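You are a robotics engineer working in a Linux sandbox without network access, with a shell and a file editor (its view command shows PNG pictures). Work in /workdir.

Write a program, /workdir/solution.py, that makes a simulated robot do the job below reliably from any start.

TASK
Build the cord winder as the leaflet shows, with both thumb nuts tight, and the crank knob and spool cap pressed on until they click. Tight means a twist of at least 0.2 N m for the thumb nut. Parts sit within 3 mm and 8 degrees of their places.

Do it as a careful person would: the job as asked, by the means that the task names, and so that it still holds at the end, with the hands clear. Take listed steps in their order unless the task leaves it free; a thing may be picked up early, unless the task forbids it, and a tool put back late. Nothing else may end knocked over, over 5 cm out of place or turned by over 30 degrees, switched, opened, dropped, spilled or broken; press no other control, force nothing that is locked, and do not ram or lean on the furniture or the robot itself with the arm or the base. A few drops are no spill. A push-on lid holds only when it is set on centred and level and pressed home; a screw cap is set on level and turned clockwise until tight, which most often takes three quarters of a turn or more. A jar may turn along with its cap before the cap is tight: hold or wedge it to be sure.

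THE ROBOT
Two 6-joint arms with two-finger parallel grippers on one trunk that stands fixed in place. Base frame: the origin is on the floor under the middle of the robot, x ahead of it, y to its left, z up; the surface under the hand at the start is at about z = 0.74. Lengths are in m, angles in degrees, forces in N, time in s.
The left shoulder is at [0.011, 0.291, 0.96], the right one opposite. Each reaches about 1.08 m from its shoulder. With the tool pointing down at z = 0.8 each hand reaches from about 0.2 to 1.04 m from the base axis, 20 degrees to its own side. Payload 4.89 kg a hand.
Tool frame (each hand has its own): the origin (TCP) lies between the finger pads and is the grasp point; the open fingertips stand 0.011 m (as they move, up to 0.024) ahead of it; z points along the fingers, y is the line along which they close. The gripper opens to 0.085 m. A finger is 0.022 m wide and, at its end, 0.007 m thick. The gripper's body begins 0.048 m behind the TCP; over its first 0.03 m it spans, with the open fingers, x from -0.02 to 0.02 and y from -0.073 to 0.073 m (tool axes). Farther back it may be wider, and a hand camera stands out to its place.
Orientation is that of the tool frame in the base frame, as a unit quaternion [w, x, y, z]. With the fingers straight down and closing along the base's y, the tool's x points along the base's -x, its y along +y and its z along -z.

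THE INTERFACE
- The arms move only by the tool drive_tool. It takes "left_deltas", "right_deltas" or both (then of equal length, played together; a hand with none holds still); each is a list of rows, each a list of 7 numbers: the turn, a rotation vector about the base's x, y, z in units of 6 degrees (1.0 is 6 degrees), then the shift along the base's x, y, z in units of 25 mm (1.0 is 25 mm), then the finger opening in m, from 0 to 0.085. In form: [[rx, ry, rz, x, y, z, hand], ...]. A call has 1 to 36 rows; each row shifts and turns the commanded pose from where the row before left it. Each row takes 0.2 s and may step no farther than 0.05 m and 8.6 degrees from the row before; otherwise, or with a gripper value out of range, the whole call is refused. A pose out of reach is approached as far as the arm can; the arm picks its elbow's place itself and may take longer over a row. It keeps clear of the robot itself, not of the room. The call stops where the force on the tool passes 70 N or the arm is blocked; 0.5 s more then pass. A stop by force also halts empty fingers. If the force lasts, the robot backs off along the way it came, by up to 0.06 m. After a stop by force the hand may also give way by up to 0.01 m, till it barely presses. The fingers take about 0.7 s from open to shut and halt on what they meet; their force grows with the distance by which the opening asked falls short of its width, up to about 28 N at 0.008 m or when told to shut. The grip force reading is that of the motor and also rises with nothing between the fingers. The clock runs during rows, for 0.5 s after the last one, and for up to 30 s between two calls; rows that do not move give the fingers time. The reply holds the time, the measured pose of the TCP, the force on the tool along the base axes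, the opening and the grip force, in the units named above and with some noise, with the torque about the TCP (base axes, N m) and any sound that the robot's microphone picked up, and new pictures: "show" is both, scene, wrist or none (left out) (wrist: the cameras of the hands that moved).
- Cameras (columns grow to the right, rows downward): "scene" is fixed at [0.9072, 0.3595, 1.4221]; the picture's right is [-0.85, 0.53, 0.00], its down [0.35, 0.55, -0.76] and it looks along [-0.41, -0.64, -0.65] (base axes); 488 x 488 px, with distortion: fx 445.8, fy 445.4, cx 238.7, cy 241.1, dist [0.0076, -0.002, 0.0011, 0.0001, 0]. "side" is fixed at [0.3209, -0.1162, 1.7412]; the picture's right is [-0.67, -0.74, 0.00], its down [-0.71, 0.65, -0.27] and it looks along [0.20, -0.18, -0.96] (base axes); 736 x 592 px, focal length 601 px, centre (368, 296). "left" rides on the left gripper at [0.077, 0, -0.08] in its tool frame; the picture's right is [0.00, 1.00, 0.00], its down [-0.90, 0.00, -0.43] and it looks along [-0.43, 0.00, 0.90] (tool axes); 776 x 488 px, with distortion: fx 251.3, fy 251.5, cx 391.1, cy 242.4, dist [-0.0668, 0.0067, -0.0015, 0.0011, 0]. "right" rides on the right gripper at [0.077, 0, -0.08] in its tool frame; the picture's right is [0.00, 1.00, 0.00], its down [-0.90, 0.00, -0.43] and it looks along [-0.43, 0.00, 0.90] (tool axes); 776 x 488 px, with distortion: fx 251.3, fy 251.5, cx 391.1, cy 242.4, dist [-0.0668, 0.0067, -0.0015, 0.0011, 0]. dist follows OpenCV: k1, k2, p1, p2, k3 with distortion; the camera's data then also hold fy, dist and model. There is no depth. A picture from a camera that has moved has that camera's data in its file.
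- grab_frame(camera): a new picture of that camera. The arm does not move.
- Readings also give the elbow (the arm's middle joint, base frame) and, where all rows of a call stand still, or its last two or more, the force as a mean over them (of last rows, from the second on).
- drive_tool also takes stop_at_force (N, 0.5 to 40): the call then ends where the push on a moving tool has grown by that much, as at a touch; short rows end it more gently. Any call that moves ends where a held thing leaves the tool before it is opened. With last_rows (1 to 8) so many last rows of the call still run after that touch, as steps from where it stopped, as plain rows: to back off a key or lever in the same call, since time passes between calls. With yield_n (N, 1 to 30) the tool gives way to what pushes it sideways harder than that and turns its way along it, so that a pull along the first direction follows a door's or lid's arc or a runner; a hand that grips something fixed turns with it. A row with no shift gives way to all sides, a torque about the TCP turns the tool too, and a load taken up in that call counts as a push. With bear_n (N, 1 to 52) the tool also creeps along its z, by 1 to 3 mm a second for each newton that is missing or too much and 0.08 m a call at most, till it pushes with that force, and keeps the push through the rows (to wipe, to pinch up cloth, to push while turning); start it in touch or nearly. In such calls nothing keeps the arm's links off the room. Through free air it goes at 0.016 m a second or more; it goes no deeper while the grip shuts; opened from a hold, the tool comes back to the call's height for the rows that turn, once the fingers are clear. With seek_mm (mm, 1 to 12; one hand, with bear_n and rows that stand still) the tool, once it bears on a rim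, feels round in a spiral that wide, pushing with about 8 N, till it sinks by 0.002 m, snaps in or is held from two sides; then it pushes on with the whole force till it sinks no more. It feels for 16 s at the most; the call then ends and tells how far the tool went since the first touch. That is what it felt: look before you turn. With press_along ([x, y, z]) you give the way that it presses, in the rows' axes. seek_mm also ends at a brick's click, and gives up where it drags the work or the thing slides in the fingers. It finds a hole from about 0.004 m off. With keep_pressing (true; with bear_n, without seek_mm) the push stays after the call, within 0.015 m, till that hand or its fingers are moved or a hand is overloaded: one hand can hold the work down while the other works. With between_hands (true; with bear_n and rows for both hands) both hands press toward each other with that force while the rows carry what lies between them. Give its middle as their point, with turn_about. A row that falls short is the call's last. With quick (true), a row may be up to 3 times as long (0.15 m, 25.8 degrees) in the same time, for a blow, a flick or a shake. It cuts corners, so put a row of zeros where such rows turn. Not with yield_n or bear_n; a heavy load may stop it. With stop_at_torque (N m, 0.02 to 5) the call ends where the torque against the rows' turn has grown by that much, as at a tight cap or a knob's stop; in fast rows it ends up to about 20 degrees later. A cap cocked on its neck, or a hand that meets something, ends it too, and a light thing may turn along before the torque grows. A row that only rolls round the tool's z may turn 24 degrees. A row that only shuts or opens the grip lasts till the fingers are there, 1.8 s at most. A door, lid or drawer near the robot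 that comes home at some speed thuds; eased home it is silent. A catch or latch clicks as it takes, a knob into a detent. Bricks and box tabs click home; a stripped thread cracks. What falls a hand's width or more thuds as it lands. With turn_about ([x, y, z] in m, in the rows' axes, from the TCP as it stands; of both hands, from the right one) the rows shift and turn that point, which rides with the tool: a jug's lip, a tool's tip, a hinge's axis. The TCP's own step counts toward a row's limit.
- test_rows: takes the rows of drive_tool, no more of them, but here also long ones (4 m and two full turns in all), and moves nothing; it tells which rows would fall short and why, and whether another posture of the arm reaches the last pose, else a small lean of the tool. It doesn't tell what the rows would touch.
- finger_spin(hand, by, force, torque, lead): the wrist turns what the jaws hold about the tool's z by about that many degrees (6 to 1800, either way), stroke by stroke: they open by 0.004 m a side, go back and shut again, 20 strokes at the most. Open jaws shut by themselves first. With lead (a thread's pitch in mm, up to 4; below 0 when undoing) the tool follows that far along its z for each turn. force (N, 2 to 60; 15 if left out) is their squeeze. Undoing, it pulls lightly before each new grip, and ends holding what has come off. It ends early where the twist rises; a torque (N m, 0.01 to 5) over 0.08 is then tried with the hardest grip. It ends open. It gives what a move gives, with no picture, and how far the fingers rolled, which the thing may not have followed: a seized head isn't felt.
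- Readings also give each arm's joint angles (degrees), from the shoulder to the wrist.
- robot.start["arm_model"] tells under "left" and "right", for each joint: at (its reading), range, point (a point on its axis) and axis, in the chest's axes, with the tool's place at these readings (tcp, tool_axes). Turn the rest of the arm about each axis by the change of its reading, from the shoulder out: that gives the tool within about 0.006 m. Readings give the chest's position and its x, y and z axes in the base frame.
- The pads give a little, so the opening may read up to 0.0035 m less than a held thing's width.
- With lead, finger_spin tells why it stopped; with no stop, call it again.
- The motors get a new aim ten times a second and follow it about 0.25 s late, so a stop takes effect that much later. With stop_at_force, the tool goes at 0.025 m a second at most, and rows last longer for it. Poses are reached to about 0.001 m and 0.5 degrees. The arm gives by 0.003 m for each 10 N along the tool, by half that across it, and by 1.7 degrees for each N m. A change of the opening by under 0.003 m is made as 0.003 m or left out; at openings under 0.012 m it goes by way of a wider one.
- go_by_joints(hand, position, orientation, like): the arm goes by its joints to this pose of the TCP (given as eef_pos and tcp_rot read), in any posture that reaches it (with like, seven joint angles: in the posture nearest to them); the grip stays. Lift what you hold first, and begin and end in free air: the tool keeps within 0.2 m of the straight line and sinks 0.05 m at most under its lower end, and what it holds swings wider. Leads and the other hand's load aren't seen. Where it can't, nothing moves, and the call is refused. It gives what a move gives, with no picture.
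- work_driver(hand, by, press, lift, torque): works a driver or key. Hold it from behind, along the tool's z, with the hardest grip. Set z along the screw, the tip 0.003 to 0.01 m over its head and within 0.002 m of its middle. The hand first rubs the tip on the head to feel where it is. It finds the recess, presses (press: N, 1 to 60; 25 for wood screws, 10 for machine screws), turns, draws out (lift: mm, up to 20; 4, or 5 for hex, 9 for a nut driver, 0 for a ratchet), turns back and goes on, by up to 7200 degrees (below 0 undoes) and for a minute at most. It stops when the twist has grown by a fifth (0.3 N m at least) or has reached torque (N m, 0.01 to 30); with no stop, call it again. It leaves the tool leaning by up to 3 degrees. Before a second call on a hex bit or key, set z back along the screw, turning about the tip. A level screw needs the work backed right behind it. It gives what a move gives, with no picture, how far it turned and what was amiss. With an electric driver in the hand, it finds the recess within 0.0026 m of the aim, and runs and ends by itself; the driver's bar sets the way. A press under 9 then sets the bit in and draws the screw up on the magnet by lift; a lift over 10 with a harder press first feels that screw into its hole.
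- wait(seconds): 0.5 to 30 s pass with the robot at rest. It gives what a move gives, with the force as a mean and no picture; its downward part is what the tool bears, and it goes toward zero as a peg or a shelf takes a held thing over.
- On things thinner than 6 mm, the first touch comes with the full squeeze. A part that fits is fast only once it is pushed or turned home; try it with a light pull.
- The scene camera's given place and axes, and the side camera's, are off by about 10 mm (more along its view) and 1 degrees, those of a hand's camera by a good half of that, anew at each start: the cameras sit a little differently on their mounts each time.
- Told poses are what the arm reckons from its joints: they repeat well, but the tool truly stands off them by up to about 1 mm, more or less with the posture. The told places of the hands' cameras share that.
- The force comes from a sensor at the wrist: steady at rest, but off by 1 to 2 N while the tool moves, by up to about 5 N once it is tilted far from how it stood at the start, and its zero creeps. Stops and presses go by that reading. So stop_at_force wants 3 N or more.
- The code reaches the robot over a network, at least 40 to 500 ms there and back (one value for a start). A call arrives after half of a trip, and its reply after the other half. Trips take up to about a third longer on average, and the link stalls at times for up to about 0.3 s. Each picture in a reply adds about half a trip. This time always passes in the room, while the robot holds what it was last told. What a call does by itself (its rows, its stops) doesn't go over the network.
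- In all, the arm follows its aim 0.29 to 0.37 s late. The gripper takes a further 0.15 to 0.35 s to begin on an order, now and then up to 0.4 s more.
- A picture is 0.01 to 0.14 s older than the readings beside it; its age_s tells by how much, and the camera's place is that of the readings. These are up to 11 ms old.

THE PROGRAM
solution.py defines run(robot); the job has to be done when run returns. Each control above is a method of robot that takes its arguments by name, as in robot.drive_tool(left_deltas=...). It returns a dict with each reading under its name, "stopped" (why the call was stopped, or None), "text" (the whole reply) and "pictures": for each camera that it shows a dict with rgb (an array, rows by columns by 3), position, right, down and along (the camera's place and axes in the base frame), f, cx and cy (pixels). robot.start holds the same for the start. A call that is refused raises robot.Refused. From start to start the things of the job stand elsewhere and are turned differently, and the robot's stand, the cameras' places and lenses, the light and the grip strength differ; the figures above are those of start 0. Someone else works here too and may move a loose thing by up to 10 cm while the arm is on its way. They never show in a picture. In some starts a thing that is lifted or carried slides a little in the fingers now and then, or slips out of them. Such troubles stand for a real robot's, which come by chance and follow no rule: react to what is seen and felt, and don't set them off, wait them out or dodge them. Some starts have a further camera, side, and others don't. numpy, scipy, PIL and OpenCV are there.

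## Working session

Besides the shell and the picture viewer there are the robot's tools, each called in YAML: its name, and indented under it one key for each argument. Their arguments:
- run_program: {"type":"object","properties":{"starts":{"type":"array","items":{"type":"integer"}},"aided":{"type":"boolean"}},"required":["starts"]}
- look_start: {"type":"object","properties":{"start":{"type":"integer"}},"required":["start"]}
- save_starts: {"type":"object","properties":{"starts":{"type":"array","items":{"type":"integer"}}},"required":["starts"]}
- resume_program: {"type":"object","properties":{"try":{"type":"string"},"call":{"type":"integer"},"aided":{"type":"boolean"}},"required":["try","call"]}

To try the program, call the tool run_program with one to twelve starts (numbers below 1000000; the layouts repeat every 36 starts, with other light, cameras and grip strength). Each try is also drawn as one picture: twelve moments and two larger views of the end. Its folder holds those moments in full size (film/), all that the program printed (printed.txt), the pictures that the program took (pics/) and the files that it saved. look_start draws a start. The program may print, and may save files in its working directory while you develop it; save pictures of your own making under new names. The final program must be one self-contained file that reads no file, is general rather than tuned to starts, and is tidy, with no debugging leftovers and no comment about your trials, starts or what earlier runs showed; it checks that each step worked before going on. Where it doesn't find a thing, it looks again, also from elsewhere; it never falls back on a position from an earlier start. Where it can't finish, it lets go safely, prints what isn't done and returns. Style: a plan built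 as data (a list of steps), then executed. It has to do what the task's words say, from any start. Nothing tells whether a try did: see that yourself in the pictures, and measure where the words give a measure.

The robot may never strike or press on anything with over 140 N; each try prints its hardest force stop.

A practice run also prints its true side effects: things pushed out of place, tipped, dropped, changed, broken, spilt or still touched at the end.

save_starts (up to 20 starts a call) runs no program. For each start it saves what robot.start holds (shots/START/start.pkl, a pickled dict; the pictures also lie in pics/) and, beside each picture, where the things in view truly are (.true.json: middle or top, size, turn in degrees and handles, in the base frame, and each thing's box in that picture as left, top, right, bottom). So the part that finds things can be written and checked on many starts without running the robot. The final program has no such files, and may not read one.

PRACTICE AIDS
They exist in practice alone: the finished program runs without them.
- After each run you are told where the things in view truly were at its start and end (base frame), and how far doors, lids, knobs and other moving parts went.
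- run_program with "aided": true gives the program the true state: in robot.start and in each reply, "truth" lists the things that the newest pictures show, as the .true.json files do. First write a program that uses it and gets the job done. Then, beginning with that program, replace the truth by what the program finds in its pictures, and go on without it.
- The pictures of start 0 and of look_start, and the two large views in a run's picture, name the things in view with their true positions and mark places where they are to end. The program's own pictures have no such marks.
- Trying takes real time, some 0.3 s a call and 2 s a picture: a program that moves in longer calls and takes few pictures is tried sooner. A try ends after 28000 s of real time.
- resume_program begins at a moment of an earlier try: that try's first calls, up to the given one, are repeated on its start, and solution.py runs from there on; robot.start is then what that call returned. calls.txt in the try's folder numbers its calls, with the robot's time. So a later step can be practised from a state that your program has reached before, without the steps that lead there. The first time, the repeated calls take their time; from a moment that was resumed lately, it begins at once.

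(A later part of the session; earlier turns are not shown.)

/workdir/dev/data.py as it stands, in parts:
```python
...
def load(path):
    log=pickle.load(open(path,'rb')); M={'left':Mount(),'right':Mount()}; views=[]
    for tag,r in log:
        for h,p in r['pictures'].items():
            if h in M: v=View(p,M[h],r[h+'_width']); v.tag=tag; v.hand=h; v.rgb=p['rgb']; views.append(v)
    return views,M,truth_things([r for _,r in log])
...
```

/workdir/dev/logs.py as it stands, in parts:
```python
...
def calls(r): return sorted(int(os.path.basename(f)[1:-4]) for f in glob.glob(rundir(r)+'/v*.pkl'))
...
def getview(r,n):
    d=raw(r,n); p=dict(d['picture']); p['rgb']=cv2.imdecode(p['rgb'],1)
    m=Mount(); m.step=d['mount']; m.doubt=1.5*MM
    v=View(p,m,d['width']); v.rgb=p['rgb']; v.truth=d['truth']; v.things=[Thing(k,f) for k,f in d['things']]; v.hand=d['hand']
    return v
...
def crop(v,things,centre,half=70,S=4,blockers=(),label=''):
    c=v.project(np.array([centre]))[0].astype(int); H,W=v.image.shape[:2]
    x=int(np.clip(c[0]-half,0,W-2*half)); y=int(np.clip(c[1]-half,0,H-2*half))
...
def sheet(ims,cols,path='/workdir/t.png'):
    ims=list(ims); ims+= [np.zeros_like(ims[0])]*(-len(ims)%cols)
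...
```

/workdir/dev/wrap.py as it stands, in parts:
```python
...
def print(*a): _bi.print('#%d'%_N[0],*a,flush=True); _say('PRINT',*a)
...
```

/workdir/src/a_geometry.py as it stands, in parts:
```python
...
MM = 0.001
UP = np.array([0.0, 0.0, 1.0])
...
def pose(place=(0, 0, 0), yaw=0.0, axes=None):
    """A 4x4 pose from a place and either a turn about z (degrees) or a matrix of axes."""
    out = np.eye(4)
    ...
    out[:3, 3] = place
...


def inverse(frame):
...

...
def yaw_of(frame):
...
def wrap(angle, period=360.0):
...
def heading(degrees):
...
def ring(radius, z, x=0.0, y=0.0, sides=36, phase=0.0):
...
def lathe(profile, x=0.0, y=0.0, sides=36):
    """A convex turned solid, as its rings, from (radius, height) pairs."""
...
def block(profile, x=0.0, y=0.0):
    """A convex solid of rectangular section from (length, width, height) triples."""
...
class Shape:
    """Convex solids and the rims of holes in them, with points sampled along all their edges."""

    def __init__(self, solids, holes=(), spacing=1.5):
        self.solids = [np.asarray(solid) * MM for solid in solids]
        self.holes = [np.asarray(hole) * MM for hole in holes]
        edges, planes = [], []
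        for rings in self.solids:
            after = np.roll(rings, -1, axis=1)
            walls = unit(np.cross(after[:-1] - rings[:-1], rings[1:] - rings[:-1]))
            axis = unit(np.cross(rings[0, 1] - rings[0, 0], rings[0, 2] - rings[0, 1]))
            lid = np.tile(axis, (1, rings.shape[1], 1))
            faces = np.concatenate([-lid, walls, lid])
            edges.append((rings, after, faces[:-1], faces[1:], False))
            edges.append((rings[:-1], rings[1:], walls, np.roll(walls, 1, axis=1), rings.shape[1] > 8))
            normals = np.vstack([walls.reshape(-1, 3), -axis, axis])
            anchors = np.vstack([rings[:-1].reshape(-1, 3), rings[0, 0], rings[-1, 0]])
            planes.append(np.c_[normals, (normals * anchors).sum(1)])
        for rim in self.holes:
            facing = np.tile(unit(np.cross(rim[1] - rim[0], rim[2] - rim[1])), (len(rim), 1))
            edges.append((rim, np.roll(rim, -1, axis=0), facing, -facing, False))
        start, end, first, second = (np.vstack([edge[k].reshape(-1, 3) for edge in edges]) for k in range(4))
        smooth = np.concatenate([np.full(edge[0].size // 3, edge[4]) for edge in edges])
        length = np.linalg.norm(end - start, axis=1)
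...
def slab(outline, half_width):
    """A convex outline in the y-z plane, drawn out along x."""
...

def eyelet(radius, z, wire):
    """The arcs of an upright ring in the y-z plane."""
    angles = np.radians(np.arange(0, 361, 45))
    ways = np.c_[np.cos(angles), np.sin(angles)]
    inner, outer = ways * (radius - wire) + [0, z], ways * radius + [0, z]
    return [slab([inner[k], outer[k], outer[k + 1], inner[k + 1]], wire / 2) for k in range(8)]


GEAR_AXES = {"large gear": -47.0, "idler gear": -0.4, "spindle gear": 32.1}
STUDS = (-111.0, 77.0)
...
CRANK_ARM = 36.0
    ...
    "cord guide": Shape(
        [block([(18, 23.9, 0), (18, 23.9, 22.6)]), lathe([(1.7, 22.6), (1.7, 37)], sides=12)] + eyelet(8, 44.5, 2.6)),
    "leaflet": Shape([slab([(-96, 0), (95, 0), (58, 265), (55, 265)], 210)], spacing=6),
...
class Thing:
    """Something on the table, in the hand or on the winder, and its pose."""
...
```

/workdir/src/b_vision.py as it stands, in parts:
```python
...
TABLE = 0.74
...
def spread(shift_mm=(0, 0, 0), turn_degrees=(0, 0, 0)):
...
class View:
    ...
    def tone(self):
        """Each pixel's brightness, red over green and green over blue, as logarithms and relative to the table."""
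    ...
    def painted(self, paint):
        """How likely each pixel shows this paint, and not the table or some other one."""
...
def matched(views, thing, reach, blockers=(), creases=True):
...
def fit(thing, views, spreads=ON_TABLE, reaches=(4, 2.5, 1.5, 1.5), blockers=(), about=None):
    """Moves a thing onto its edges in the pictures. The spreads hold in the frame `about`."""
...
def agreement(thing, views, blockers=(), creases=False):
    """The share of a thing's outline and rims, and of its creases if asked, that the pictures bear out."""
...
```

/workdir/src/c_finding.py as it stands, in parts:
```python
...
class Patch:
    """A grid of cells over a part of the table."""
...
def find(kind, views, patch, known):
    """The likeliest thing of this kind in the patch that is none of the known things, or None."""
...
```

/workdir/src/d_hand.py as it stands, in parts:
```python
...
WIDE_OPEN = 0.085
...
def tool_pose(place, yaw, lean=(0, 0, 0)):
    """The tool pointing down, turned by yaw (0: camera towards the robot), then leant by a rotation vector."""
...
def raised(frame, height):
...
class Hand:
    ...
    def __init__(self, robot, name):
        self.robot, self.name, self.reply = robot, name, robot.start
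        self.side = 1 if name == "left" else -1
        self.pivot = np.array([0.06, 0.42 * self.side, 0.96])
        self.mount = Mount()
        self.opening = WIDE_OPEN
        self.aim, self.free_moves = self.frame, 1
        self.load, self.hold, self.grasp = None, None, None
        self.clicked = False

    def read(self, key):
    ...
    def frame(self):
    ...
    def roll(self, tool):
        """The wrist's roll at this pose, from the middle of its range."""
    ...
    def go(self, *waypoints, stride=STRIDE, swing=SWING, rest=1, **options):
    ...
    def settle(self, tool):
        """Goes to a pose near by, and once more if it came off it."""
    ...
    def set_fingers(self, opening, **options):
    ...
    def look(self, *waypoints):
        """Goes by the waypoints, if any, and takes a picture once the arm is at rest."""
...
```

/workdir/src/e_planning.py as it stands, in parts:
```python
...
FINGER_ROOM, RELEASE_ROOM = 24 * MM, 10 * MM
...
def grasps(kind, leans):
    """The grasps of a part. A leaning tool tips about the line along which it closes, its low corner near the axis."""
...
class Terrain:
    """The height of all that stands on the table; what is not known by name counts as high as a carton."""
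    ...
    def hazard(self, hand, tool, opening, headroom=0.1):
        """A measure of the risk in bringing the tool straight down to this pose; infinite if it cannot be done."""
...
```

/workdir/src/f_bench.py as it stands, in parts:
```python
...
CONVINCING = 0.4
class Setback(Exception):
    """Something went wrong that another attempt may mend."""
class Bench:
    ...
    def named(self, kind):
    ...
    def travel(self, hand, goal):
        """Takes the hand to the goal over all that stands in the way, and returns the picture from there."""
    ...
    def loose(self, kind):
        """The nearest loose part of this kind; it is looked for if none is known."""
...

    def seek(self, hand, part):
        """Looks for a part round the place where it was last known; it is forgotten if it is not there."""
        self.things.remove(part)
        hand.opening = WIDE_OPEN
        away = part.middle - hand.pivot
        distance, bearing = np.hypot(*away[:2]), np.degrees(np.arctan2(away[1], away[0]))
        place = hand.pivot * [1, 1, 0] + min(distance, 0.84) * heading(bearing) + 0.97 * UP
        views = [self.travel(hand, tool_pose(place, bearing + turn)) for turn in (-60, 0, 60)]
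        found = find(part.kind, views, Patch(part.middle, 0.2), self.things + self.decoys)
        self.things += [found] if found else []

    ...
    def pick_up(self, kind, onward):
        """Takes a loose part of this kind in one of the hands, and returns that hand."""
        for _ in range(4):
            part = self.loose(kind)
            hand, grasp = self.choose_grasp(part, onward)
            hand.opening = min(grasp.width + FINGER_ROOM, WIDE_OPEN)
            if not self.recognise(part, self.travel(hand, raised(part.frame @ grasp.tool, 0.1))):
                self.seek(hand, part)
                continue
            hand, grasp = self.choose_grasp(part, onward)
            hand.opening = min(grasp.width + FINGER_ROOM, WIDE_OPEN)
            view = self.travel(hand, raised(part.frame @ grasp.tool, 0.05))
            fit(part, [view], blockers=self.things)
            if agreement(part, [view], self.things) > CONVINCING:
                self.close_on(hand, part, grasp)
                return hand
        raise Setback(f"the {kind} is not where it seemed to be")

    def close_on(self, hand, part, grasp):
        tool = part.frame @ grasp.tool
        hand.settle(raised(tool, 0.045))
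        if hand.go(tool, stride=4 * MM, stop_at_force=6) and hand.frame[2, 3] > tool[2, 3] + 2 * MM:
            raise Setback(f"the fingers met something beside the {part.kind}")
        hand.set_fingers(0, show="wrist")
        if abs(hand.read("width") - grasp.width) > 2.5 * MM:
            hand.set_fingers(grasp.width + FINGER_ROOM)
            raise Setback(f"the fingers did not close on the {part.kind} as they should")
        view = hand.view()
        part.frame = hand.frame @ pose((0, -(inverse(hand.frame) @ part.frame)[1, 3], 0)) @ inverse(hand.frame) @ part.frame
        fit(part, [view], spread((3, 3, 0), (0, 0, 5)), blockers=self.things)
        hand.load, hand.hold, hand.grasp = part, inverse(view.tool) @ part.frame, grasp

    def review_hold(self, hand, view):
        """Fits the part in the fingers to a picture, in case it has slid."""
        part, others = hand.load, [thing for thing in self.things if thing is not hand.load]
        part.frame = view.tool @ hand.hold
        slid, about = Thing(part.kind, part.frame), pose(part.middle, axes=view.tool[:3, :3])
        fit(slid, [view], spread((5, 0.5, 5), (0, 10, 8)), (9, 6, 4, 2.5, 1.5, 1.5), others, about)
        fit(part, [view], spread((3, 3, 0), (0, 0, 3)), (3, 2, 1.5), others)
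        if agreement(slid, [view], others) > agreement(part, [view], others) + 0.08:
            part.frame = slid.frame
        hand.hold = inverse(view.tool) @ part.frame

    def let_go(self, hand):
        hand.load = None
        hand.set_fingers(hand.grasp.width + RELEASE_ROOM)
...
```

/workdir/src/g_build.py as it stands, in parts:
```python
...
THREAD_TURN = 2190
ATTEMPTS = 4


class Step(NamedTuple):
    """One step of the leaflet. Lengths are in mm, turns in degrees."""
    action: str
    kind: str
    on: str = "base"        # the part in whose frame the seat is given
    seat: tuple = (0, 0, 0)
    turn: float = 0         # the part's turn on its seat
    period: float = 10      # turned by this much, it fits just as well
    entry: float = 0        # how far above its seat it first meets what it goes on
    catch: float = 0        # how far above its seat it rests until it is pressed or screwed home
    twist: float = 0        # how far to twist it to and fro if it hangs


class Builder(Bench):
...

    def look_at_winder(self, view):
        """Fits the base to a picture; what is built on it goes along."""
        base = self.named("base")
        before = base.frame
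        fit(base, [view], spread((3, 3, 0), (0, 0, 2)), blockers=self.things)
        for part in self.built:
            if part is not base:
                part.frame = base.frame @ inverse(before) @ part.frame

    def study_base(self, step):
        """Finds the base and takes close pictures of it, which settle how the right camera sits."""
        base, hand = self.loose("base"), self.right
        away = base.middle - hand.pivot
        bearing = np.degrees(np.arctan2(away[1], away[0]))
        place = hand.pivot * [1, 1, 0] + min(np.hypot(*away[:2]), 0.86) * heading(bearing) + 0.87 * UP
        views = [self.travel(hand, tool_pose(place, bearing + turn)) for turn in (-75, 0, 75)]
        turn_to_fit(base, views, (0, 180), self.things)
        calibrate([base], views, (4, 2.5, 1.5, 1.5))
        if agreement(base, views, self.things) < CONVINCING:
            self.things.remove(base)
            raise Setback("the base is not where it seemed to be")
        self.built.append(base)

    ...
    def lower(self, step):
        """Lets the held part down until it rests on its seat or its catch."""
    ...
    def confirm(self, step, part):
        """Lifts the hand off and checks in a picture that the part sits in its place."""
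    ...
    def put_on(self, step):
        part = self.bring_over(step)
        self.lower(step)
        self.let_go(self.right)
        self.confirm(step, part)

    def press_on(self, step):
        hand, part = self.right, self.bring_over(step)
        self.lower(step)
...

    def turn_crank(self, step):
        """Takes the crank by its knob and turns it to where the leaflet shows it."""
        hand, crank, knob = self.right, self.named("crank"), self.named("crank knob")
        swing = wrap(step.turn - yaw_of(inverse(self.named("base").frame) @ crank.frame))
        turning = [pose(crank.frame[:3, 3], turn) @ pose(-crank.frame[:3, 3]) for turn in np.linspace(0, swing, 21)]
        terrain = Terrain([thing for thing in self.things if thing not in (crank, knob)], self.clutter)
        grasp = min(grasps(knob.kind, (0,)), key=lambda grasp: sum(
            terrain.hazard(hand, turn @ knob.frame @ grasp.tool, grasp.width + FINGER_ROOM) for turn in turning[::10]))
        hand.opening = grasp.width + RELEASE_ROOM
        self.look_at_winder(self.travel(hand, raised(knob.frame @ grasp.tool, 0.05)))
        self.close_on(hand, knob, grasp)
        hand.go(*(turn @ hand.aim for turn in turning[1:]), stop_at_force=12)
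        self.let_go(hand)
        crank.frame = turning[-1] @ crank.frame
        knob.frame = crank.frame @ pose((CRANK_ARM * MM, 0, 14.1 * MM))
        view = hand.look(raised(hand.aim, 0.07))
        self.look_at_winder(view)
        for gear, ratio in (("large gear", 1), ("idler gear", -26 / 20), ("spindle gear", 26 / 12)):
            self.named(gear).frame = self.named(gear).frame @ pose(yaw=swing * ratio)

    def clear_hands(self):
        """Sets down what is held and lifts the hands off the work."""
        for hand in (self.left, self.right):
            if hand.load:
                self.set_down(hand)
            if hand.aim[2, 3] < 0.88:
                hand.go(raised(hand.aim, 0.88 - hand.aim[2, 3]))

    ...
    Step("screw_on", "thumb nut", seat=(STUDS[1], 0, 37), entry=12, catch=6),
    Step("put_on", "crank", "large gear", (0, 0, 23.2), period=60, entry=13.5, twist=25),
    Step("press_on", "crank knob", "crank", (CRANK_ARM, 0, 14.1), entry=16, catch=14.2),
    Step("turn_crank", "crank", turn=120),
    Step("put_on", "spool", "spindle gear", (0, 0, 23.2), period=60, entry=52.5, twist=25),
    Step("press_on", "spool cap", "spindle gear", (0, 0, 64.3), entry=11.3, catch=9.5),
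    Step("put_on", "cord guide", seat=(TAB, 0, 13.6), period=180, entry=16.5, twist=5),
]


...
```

View /workdir/t.png

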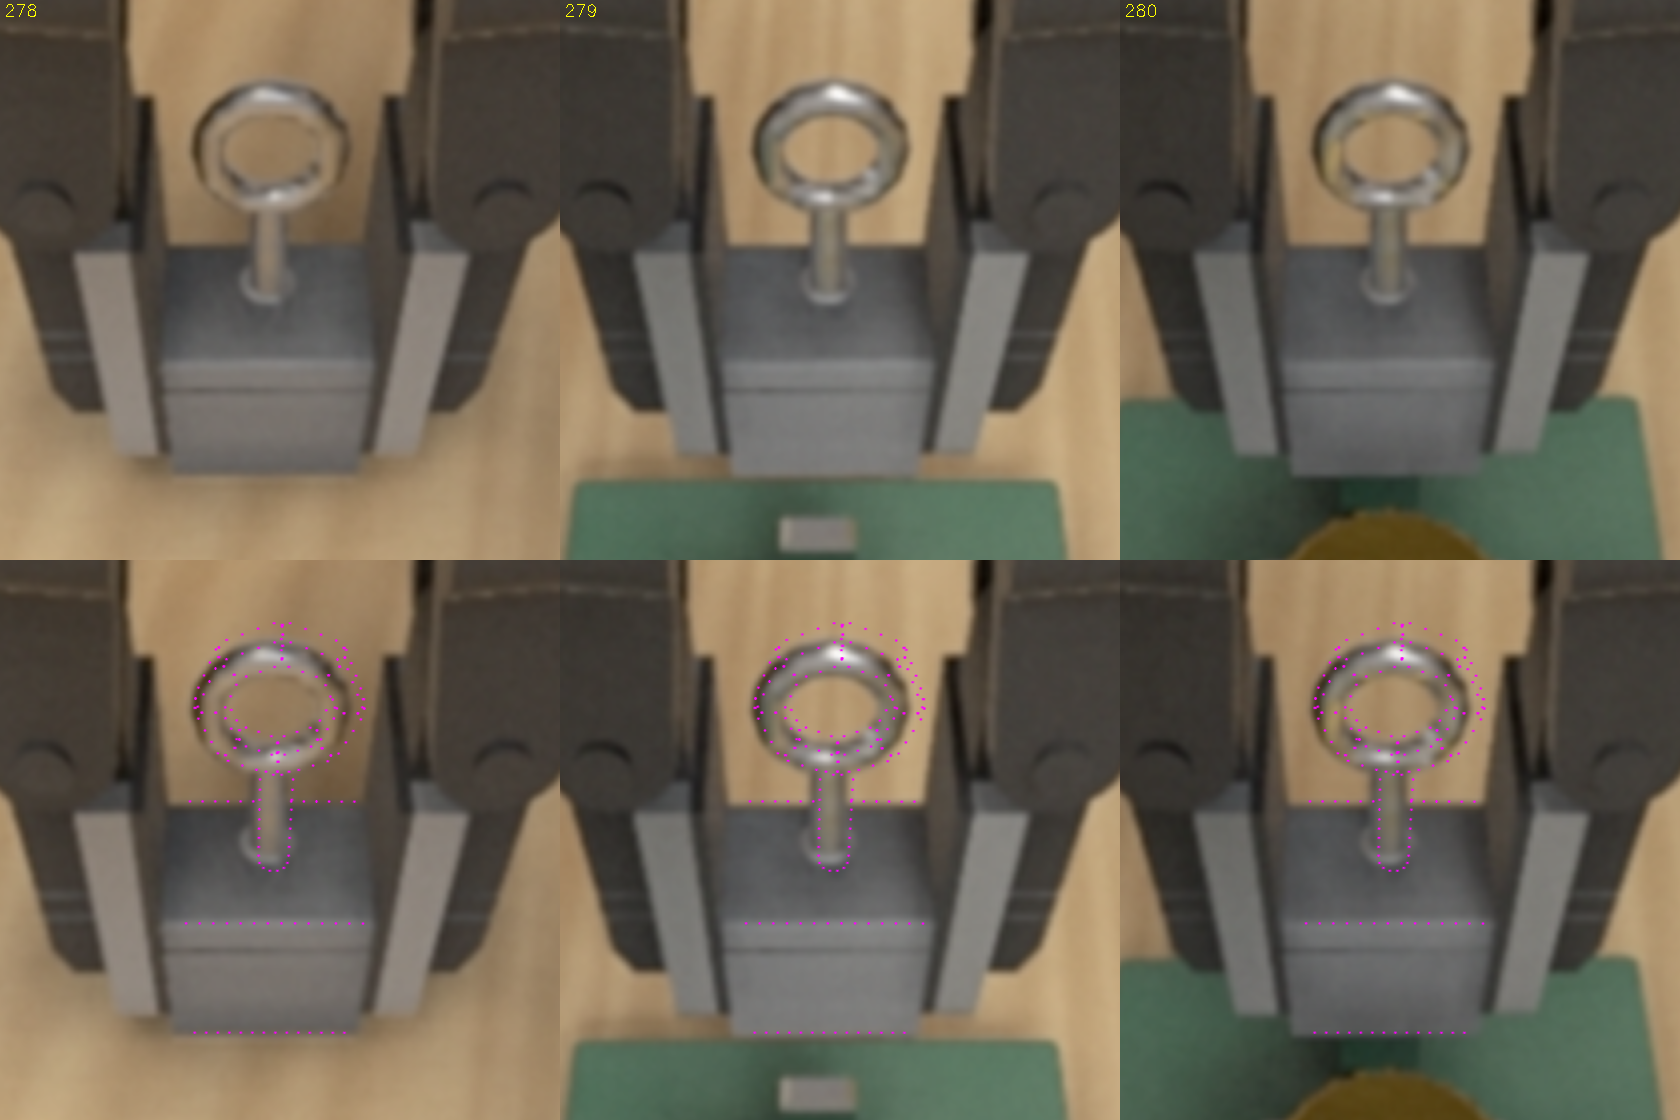

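```bash
cd /workdir; cat > dev/measure_guide.py <<'E'
exec(open('/workdir/dev/logs.py').read())
from scipy.optimize import minimize
def eyelet(radius, z, wire, deep, n=12):
    angles = np.linspace(0,2*np.pi,n+1)
    ways = np.c_[np.cos(angles), np.sin(angles)]
    inner, outer = ways * (radius - wire) + [0, z], ways * radius + [0, z]
    return [slab([inner[k], outer[k], outer[k + 1], inner[k + 1]], deep / 2) for k in range(n)]
def make(p):
    L,W,H,r,R,z,w,d=p
    return Shape([block([(L,W,0),(L,W,H)]),lathe([(r,H),(r,z-R+.5)],sides=12)]+eyelet(R,z,w,d))
groups=[[263,264,267],[273,274,278],[296,297,300],[318,319,320,321,322,323,326],[332,333,336],[354,355,358]]
cs=calls(14); G=[]
for g in groups:
    vs=[getview(14,n) for n in g if n in cs]
    t=[t for t in vs[-1].things if t.kind=='cord guide'][0]; t.frame=pose((*t.frame[:2,3],TABLE),yaw_of(t.frame))
    G.append((t,vs))
p=np.array([18,23.9,22.6,1.5,7.3,43.7,2.2,1.5])
def score(p):
    sh=make(p); s=0
    for t,vs in G:
        t.shape=sh
        for e in matched(vs,t,2.5,(),True): s+=(e.length*e.clarity/(1+(e.gap/0.7)**2)).sum()/e.length.sum()
    return s
for it in range(3):
    sh=make(p)
    for t,vs in G: t.shape=sh; fit(t,vs,reaches=(2.5,1.5,1.5))
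    print(it,p,score(p),['%.2f'%agreement(t,vs) for t,vs in G],flush=True)
    for k in range(8):
        ds=np.linspace(-.6,.6,7)/(it+1); sc=[score(p+d*np.eye(8)[k]) for d in ds]; p[k]+=ds[np.argmax(sc)]
print(p.round(2).tolist())
sh=make(p); ims=[]
for t,vs in G[:4]:
    t.shape=sh
    for v in (vs[0],vs[-1]): ims.append(crop(v,[t],t.middle,50,4))
sheet(ims,4)
E
time python dev/measure_guide.py
```

```text
0 [18.  23.9 22.6  1.5  7.3 43.7  2.2  1.5] 8.608107674576889 ['0.50', '0.47', '0.49', '0.48', '0.44', '0.50']
1 [17.8 23.7 22.6  1.5  7.3 43.7  1.6  1.5] 8.818011354703618 ['0.48', '0.48', '0.49', '0.49', '0.45', '0.50']
2 [17.7 23.7 22.6  1.5  7.1 43.7  1.3  1.6] 8.955519556751288 ['0.49', '0.49', '0.51', '0.48', '0.48', '0.52']
[17.63, 23.7, 22.6, 1.37, 7.1, 43.7, 1.1, 1.67]
real	0m9.253s
user	0m9.228s
sys	0m0.220s
```

View /workdir/t.png

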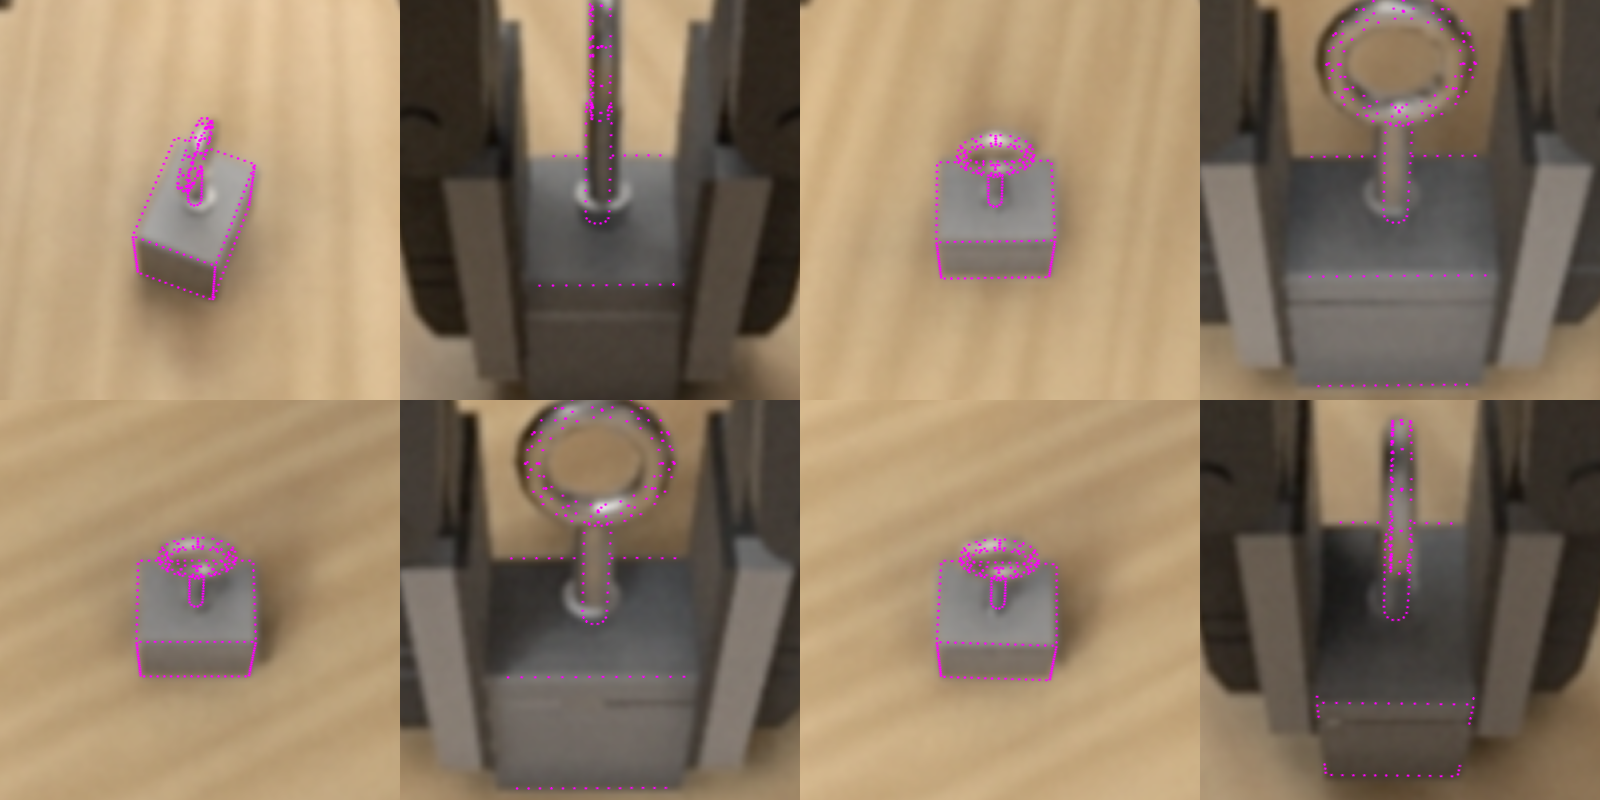

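```bash
cd /workdir; ls shots/0 shots/0/pics start0 start0/pics; python - <<'E'
import json
d=json.load(open('/workdir/shots/0/pics/000_scene.true.json')) if __import__('os').path.exists('/workdir/shots/0/pics/000_scene.true.json') else None
print(json.dumps(d)[:1500])
E
ls runs | head -50; ls *.png dev/*.png pics 2>/dev/null | head -30
```

```text
shots/0:
pics
start.pkl

shots/0/pics:
000_left.json
000_left.png
000_left.true.json
000_right.json
000_right.png
000_right.true.json
000_scene.json
000_scene.png
000_scene.true.json
000_side.json
000_side.png
000_side.true.json

start0:
pics

start0/pics:
000_left.json
000_left.png
000_right.json
000_right.png
000_scene.json
000_scene.png
000_side.json
000_side.png
{"time_s": 0.0, "things": [{"name": "winder base", "centre": [0.784, -0.299, 0.764], "size": [0.27, 0.09, 0.049], "yaw": -89.0, "tilt": 0, "foot_top_z": [0.74, 0.789], "box": [81, 244, 173, 348]}, {"name": "large gear", "centre": [0.496, -0.023, 0.758], "size": [0.056, 0.055, 0.036], "yaw": -17.0, "tilt": 0, "foot_top_z": [0.74, 0.776], "box": [305, 311, 336, 337]}, {"name": "idler gear", "centre": [0.676, -0.016, 0.745], "size": [0.044, 0.044, 0.01], "yaw": -44.0, "tilt": 0, "foot_top_z": [0.74, 0.75], "box": [230, 358, 254, 382]}, {"name": "spindle gear", "centre": [0.81, -0.112, 0.778], "size": [0.028, 0.028, 0.076], "yaw": 169.0, "tilt": 0, "foot_top_z": [0.74, 0.815], "box": [140, 338, 157, 372]}, {"name": "gear bridge", "centre": [0.53, -0.341, 0.745], "size": [0.216, 0.032, 0.01], "yaw": 47.0, "tilt": 0, "foot_top_z": [0.74, 0.75], "box": [203, 208, 237, 272]}, {"name": "crank", "centre": [0.689, -0.465, 0.755], "size": [0.057, 0.024, 0.03], "yaw": 19.0, "tilt": 0, "foot_top_z": [0.74, 0.77], "box": [126, 222, 148, 240]}, {"name": "empty spool", "centre": [0.543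, -0.602, 0.76], "size": [0.046, 0.046, 0.04], "yaw": -107.0, "tilt": 0, "foot_top_z": [0.74, 0.78], "box": [159, 171, 178, 193]}, {"name": "cord guide", "centre": [0.541, -0.473, 0.766], "size": [0.018, 0.024, 0.052], "yaw": -20.0, "tilt": 0, "foot_top_z": [0.74, 0.792], "box": [187, 195, 196, 216]}, {"name": "thumb nut", "centre": [0.583, -0.121, 0.747], "size": [0.026, 0.026, 0.015], "yaw": 88.0, "tilt": 0, "
003_start0
004_start0
005_start1
005_start14
005_start2
005_start21
005_start24
005_start25
005_start26
005_start28
005_start32
005_start33
005_start6
005_start9
006_start0
007_start0
008_start0
009_start0
010_start0
011_start0
012_start0
013_start0
014_start0
t.png

pics:
```

View /workdir/start0/pics/000_side.png

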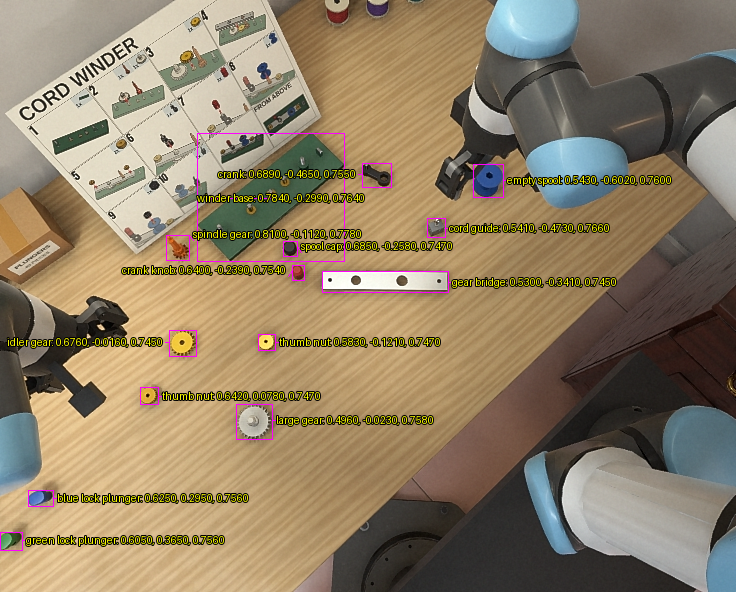

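```bash
cd /workdir; python - <<'E'
import re
def sub(f,a,b,n=1):
    s=open(f).read(); assert s.count(a)>=1,(f,a); open(f,'w').write(s.replace(a,b) if n==0 else s.replace(a,b,n))
f='src/a_geometry.py'
sub(f,'''    """Convex solids and the rims of holes in them, with points sampled along all their edges."""

    def __init__(self, solids, holes=(), spacing=1.5):
        self.solids = [np.asarray(solid) * MM for solid in solids]''','''    """Convex solids and the rims of holes in them, with points sampled along the edges of all that is not shiny."""

    def __init__(self, solids, holes=(), spacing=1.5, shiny=()):
        self.solids = [np.asarray(solid) * MM for solid in [*solids, *shiny]]''')
sub(f,'''            edges.append((rings, after, faces[:-1], faces[1:], False))
            edges.append((rings[:-1], rings[1:], walls, np.roll(walls, 1, axis=1), rings.shape[1] > 8))
''','''            if len(planes) < len(solids):
                edges.append((rings, after, faces[:-1], faces[1:], False))
                edges.append((rings[:-1], rings[1:], walls, np.roll(walls, 1, axis=1), rings.shape[1] > 8))
''')
sub(f,'''def eyelet(radius, z, wire):
    """The arcs of an upright ring in the y-z plane."""
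    angles = np.radians(np.arange(0, 361, 45))
    ways = np.c_[np.cos(angles), np.sin(angles)]
    inner, outer = ways * (radius - wire) + [0, z], ways * radius + [0, z]
    return [slab([inner[k], outer[k], outer[k + 1], inner[k + 1]], wire / 2) for k in range(8)]


''','')
sub(f,'''        [block([(18, 23.9, 0), (18, 23.9, 22.6)]), lathe([(1.7, 22.6), (1.7, 37)], sides=12)] + eyelet(8, 44.5, 2.6)),''',
'''        [block([(17.7, 23.7, 0), (17.7, 23.7, 22.6)])], spacing=1,
        shiny=[lathe([(2, 22.6), (2, 37)], sides=8), slab(ring(7.8, 0, y=43.9, sides=12)[:, :2], 1.4)]),''')

f='src/d_hand.py'
sub(f,"self.load, self.hold, self.grasp = None, None, None","self.load, self.hold, self.grasp, self.likeness = None, None, None, 0")

f='src/f_bench.py'
sub(f,'''            if agreement(part, [view], self.things) > CONVINCING:
                self.close_on(hand, part, grasp)
                return hand
        raise Setback(f"the {kind} is not where it seemed to be")

    def close_on(self, hand, part, grasp):
        tool = part.frame @ grasp.tool
        hand.settle(raised(tool, 0.045))
        if hand.go(tool, stride=4 * MM, stop_at_force=6) and hand.frame[2, 3] > tool[2, 3] + 2 * MM:
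            raise Setback(f"the fingers met something beside the {part.kind}")
        hand.set_fingers(0, show="wrist")
''','''            if agreement(part, [view], self.things) > CONVINCING and self.reach_round(hand, part, grasp):
                self.close_on(hand, part, grasp)
                return hand
        raise Setback(f"the {kind} is not where it seemed to be")

    def reach_round(self, hand, part, grasp):
        """Lowers the open fingers round a part, and tells whether it then stands between them."""
        tool, before = part.frame @ grasp.tool, part.middle
        hand.go(raised(tool, 0.045), tool, stride=4 * MM, rest=2, stop_at_force=6, show="wrist")
        if hand.frame[2, 3] > tool[2, 3] + 2.5 * MM:
            return False
        view = hand.view()
        fit(part, [view], spread((3, 3, 0), (0, 0, 5)), blockers=self.things)
        return agreement(part, [view], self.things) > 0.3 and np.linalg.norm(part.middle - before) < 6 * MM

    def close_on(self, hand, part, grasp):
        hand.set_fingers(0, show="wrist")
''')
sub(f,'''        hand.load, hand.hold, hand.grasp = part, inverse(view.tool) @ part.frame, grasp
''','''        hand.load, hand.hold, hand.grasp = part, inverse(view.tool) @ part.frame, grasp
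        hand.likeness = agreement(part, [view], self.things)
''')
sub(f,'''        fit(slid, [view], spread((5, 0.5, 5), (0, 10, 8)), (9, 6, 4, 2.5, 1.5, 1.5), others, about)
        fit(part, [view], spread((3, 3, 0), (0, 0, 3)), (3, 2, 1.5), others)
        if agreement(slid, [view], others) > agreement(part, [view], others) + 0.08:
            part.frame = slid.frame
''','''        fit(part, [view], spread((3, 3, 0), (0, 0, 3)), (3, 2, 1.5), others)
        likeness = agreement(part, [view], others)
        if np.linalg.norm(part.middle - slid.middle) > 0.7 * MM or likeness < 0.7 * hand.likeness:
            fit(slid, [view], spread((5, 0.5, 5), (0, 10, 8)), (9, 6, 4, 2.5, 1.5, 1.5), others, about)
            if agreement(slid, [view], others) > likeness + 0.05:
                part.frame = slid.frame
''')

f='src/g_build.py'
sub(f,'''    def look_at_winder(self, view):
        """Fits the base to a picture; what is built on it goes along."""
        base = self.named("base")
        before = base.frame
        fit(base, [view], spread((3, 3, 0), (0, 0, 2)), blockers=self.things)
        for part in self.built:
            if part is not base:
                part.frame = base.frame @ inverse(before) @ part.frame
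''','''    def move_winder(self, frame):
        """Notes a new pose of the base; what is built on it goes along."""
        shift = frame @ inverse(self.named("base").frame)
        for part in self.built:
            part.frame = shift @ part.frame

    def look_at_winder(self, view):
        """Fits the base to a picture, and looks for it round about if it is not there."""
        others = [thing for thing in self.things if thing.kind != "base"]
        base = Thing("base", self.named("base").frame)
        fit(base, [view], spread((3, 3, 0), (0, 0, 2)), blockers=others)
        if agreement(base, [view], others) > 0.25:
            return self.move_winder(base.frame)
        self.clear_hands()
        views, others = self.look_round(self.right, base.middle), [thing for thing in others if thing not in self.built]
        found = find("base", views, Patch(base.middle, 0.3), others)
        if found:
            self.move_winder(found.frame)
        raise Setback("the base is not where it was")
''')
sub(f,'''        base, hand = self.loose("base"), self.right
        away = base.middle - hand.pivot
        bearing = np.degrees(np.arctan2(away[1], away[0]))
        place = hand.pivot * [1, 1, 0] + min(np.hypot(*away[:2]), 0.86) * heading(bearing) + 0.87 * UP
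        views = [self.travel(hand, tool_pose(place, bearing + turn)) for turn in (-75, 0, 75)]
''','''        base = self.loose("base")
        views = self.look_round(self.right, base.middle, 0.13)
''')
sub(f,'''        self.lower(step)
        self.let_go(self.right)
        self.confirm(step, part)
''','''        self.lower(step)
        if step.facing is not None:
            self.swing(part.frame, step.facing)
        self.let_go(self.right)
        self.confirm(step, part)
''')
sub(f,'''    twist: float = 0        # how far to twist it to and fro if it hangs
''','''    twist: float = 0        # how far to twist it to and fro if it hangs
    facing: float = None    # the heading on the base to which the crank is then turned
''')
s=open(f).read()
a=s.index('    def turn_crank'); b=s.index('    def clear_hands')
s=s[:a]+'''    def arc_to(self, crank, facing):
        """The turns about its axle that bring the crank from this pose to a heading on the base."""
        whole = wrap(facing - yaw_of(inverse(self.named("base").frame) @ crank))
        return [pose(crank[:3, 3], turn) @ pose(-crank[:3, 3]) for turn in np.linspace(0, whole, 2 + int(abs(whole) / 3))]

    def swing(self, crank, facing):
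        """Leads the crank round to a heading on the base; the gears turn with it."""
        hand, arc = self.right, self.arc_to(crank, facing)
        hand.go(*(turn @ hand.aim for turn in arc[1:]), stop_at_force=12)
        for part in self.built:
            part.frame = part.frame @ pose(yaw=yaw_of(arc[-1]) * GEARING.get(part.kind, 0))

    def find_crank(self, view):
        """Fits the crank and its knob to a picture, and returns the crank's heading on the base."""
        crank, knob = self.named("crank"), self.named("crank knob")
        self.look_at_winder(view)
        seat, others = pose((CRANK_ARM * MM, 0, 12.5 * MM)), [thing for thing in self.things if thing is not knob]
        knob.frame = max((crank.frame @ pose(yaw=turn) @ seat for turn in range(-40, 41, 2)),
                         key=lambda frame: agreement(Thing(knob.kind, frame), [view], others))
        fit(knob, [view], spread((3, 3, 0)), blockers=others)
        x, y, _ = knob.middle - crank.frame[:3, 3]
        crank.frame = pose(crank.frame[:3, 3], np.degrees(np.arctan2(y, x)))
        return yaw_of(inverse(self.named("base").frame) @ crank.frame)

    def turn_crank(self, step):
        """Takes the crank by its knob and turns it to where the leaflet shows it."""
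        hand, crank, knob = self.right, self.named("crank"), self.named("crank knob")
        terrain = Terrain([thing for thing in self.things if thing not in (crank, knob)], self.clutter)
        arc = self.arc_to(crank.frame, step.facing)
        grasp = min(grasps(knob.kind, (0,)), key=lambda grasp: sum(
            terrain.hazard(hand, turn @ knob.frame @ grasp.tool, grasp.width + RELEASE_ROOM, 0.05) for turn in arc[::4]))
        hand.opening = grasp.width + RELEASE_ROOM
        self.find_crank(self.travel(hand, raised(knob.frame @ grasp.tool, 0.06)))
        if not self.reach_round(hand, knob, grasp):
            raise Setback("the fingers did not get round the knob")
        self.close_on(hand, knob, grasp)
        self.swing(crank.frame, step.facing)
        self.let_go(hand)
        if abs(wrap(self.find_crank(hand.look(raised(hand.aim, 0.06))) - step.facing)) > 6:
            raise Setback("the crank does not stand as the leaflet shows it")

'''+s[b:]
s=s.replace('''period=60, entry=13.5, twist=25),''','''period=60, entry=13.5, twist=25, facing=180),''')
s=s.replace('''    Step("turn_crank", "crank", turn=120),
''','')
s=s.replace('''period=180, entry=16.5, twist=5),
''','''period=180, entry=16.5, twist=5),
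    Step("turn_crank", "crank", facing=120),
''')
s=s.replace('''ATTEMPTS = 4
''','''GEARING = {"crank": 1, "large gear": 1, "idler gear": -26 / 20, "spindle gear": 26 / 12, "spool": 26 / 12}
ATTEMPTS = 5
''')
open(f,'w').write(s)

f='src/f_bench.py'
sub(f,'''    def seek(self, hand, part):
        """Looks for a part round the place where it was last known; it is forgotten if it is not there."""
        self.things.remove(part)
        hand.opening = WIDE_OPEN
        away = part.middle - hand.pivot
        distance, bearing = np.hypot(*away[:2]), np.degrees(np.arctan2(away[1], away[0]))
        place = hand.pivot * [1, 1, 0] + min(distance, 0.84) * heading(bearing) + 0.97 * UP
        views = [self.travel(hand, tool_pose(place, bearing + turn)) for turn in (-60, 0, 60)]
        found = find(part.kind, views, Patch(part.middle, 0.2), self.things + self.decoys)
''','''    def look_round(self, hand, spot, height=0.23):
        """Pictures of a spot from three sides."""
        hand.opening, away = WIDE_OPEN, spot - hand.pivot
        distance, bearing = np.hypot(*away[:2]), np.degrees(np.arctan2(away[1], away[0]))
        place = hand.pivot * [1, 1, 0] + min(distance, 0.88 - height / 6) * heading(bearing) + (TABLE + height) * UP
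        return [self.travel(hand, tool_pose(place, bearing + turn)) for turn in (-70, 0, 70)]

    def seek(self, hand, part):
        """Looks for a part round the place where it was last known; it is forgotten if it is not there."""
        self.things.remove(part)
        found = find(part.kind, self.look_round(hand, part.middle), Patch(part.middle, 0.2), self.things + self.decoys)
''')
E
cat dev/t_survey.py
```

```text
exec(open('/workdir/dev/labelled.py').read())
np.set_printoptions(precision=1,suppress=True,linewidth=200)
tiles=[]
for path in LAB:
    _,things,M0=labelled(path); views,M,_=load(path); views=[v for v in views if v.tag=='survey']
    class Rb: start=pickle.load(open(path,'rb'))[0][1]
    b=Builder(Rb); b.left.mount,b.right.mount=M['left'],M['right']; b.overview=lambda:views; t0=time.time(); b.survey()
    errs=[(min(np.linalg.norm(t.frame[:2,3]-o.frame[:2,3]) for o in things if o.kind==t.kind)*1000,t.kind) for t in b.things]
    print(path.split('/')[-2],len(b.things),[(k,round(e)) for e,k in errs if e>2.5],'dM',*[((M[h].step-M0[h].step)*1000) for h in M],[round(wrap(yaw_of(b.named(k).frame)-yaw_of([o for o in things if o.kind==k][0].frame))) for k in ('base','bridge','crank','cord guide')],round(time.time()-t0))
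    T=b.terrain(); tiles.append(cv2.resize(np.clip(np.dstack([T.heights[False]]*2+[T.heights[True]])-TABLE,0,.1)**.5*800,None,fx=.6,fy=.6)[::-1,::-1])
    pickle.dump(([(t.kind,t.frame) for t in b.things],b.clutter),open(path.replace('log.pkl','stock.pkl'),'wb'))
cv2.imwrite('/tmp/a.png',np.vstack([np.hstack(tiles[i:i+4]) for i in (0,4,8)]))
```

```bash
cd /workdir; python - <<'E'
exec(open('/workdir/dev/logs.py').read())
ims=[]
for s in (1,21,28):
    views,M,things=load('runs/005_start%d/log.pkl'%s)
    v=[v for v in views if v.tag=='survey'][1]
    im=cv2.cvtColor(v.rgb,cv2.COLOR_RGB2BGR)
    t=v.tone
    vis=np.clip(128+np.dstack([t[...,0]*200,t[...,1]*1200,t[...,2]*900]),0,255).astype(np.uint8)
    p=cv2.cvtColor((v.painted('wood')*255).astype(np.uint8),cv2.COLOR_GRAY2BGR)
    ims+=[cv2.resize(x[::-1,::-1],None,fx=.75,fy=.75) for x in (im,vis,p)]
sheet(ims,3)
E
```

```text
(no output)
```

View /workdir/t.png

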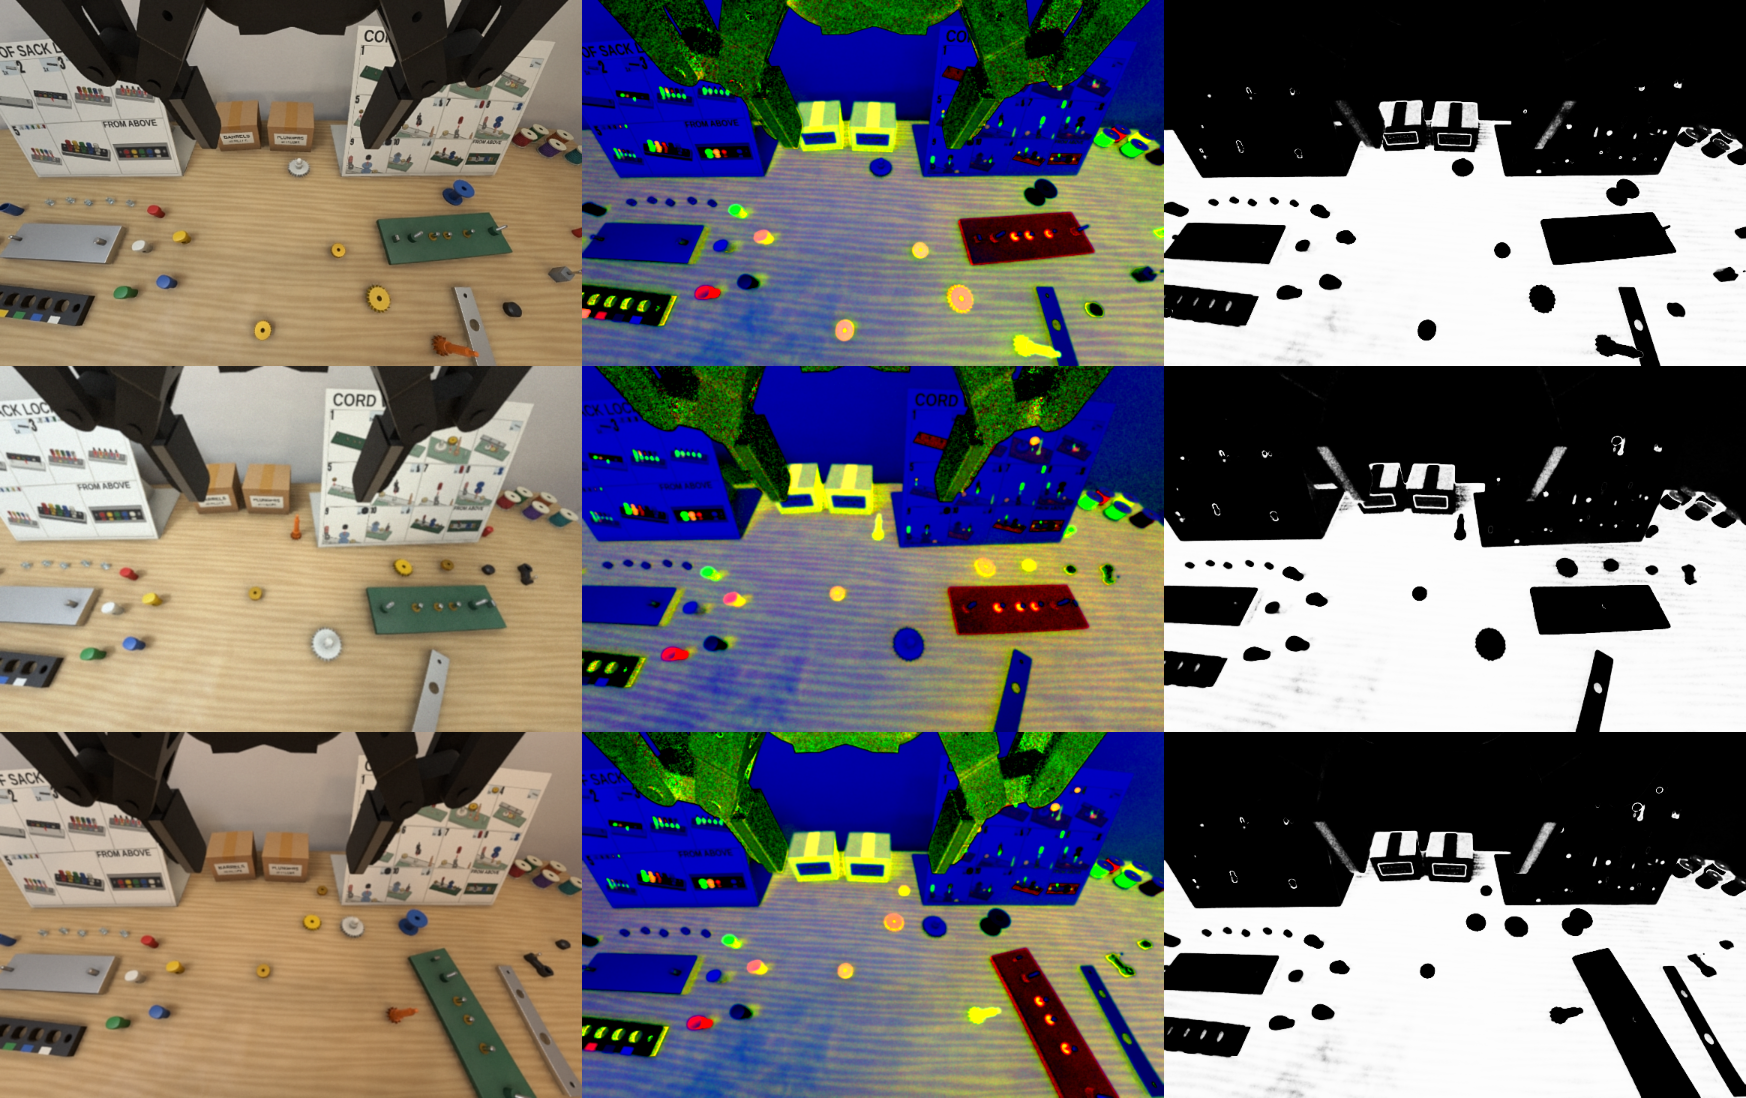

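```bash
cd /workdir; python - <<'E'
exec(open('/workdir/dev/logs.py').read())
np.set_printoptions(precision=3)
for s,(x,y) in ((1,(283,112)),(21,(258,106)),(28,(282,110))):
    views,M,things=load('runs/005_start%d/log.pkl'%s)
    v=[v for v in views if v.tag=='survey'][1]
    t=v.tone[::-1,::-1]; X,Y=int(x/.75),int(y/.75)
    print(s,t[Y-4:Y+4,X-4:X+4].mean((0,1)), t[Y-4:Y+4,X-4:X+4].std((0,1)))
    w=v.painted('wood')>0.5; print(np.percentile(v.tone[w],[2,50,90,96],axis=0).T)
E
```

```text
1 [-0.145  0.078  0.048] [0.015 0.01  0.02 ]
[[-0.431 -0.005  0.111  0.138]
 [-0.043 -0.001  0.039  0.049]
 [-0.095 -0.002  0.043  0.054]]
21 [-0.123  0.065  0.057] [0.012 0.007 0.011]
[[-0.529 -0.017  0.104  0.128]
 [-0.053 -0.     0.031  0.042]
 [-0.087  0.     0.061  0.074]]
28 [-0.231  0.124  0.229] [0.059 0.03  0.098]
[[-0.484 -0.005  0.105  0.135]
 [-0.046 -0.001  0.033  0.044]
 [-0.103 -0.003  0.051  0.064]]
```

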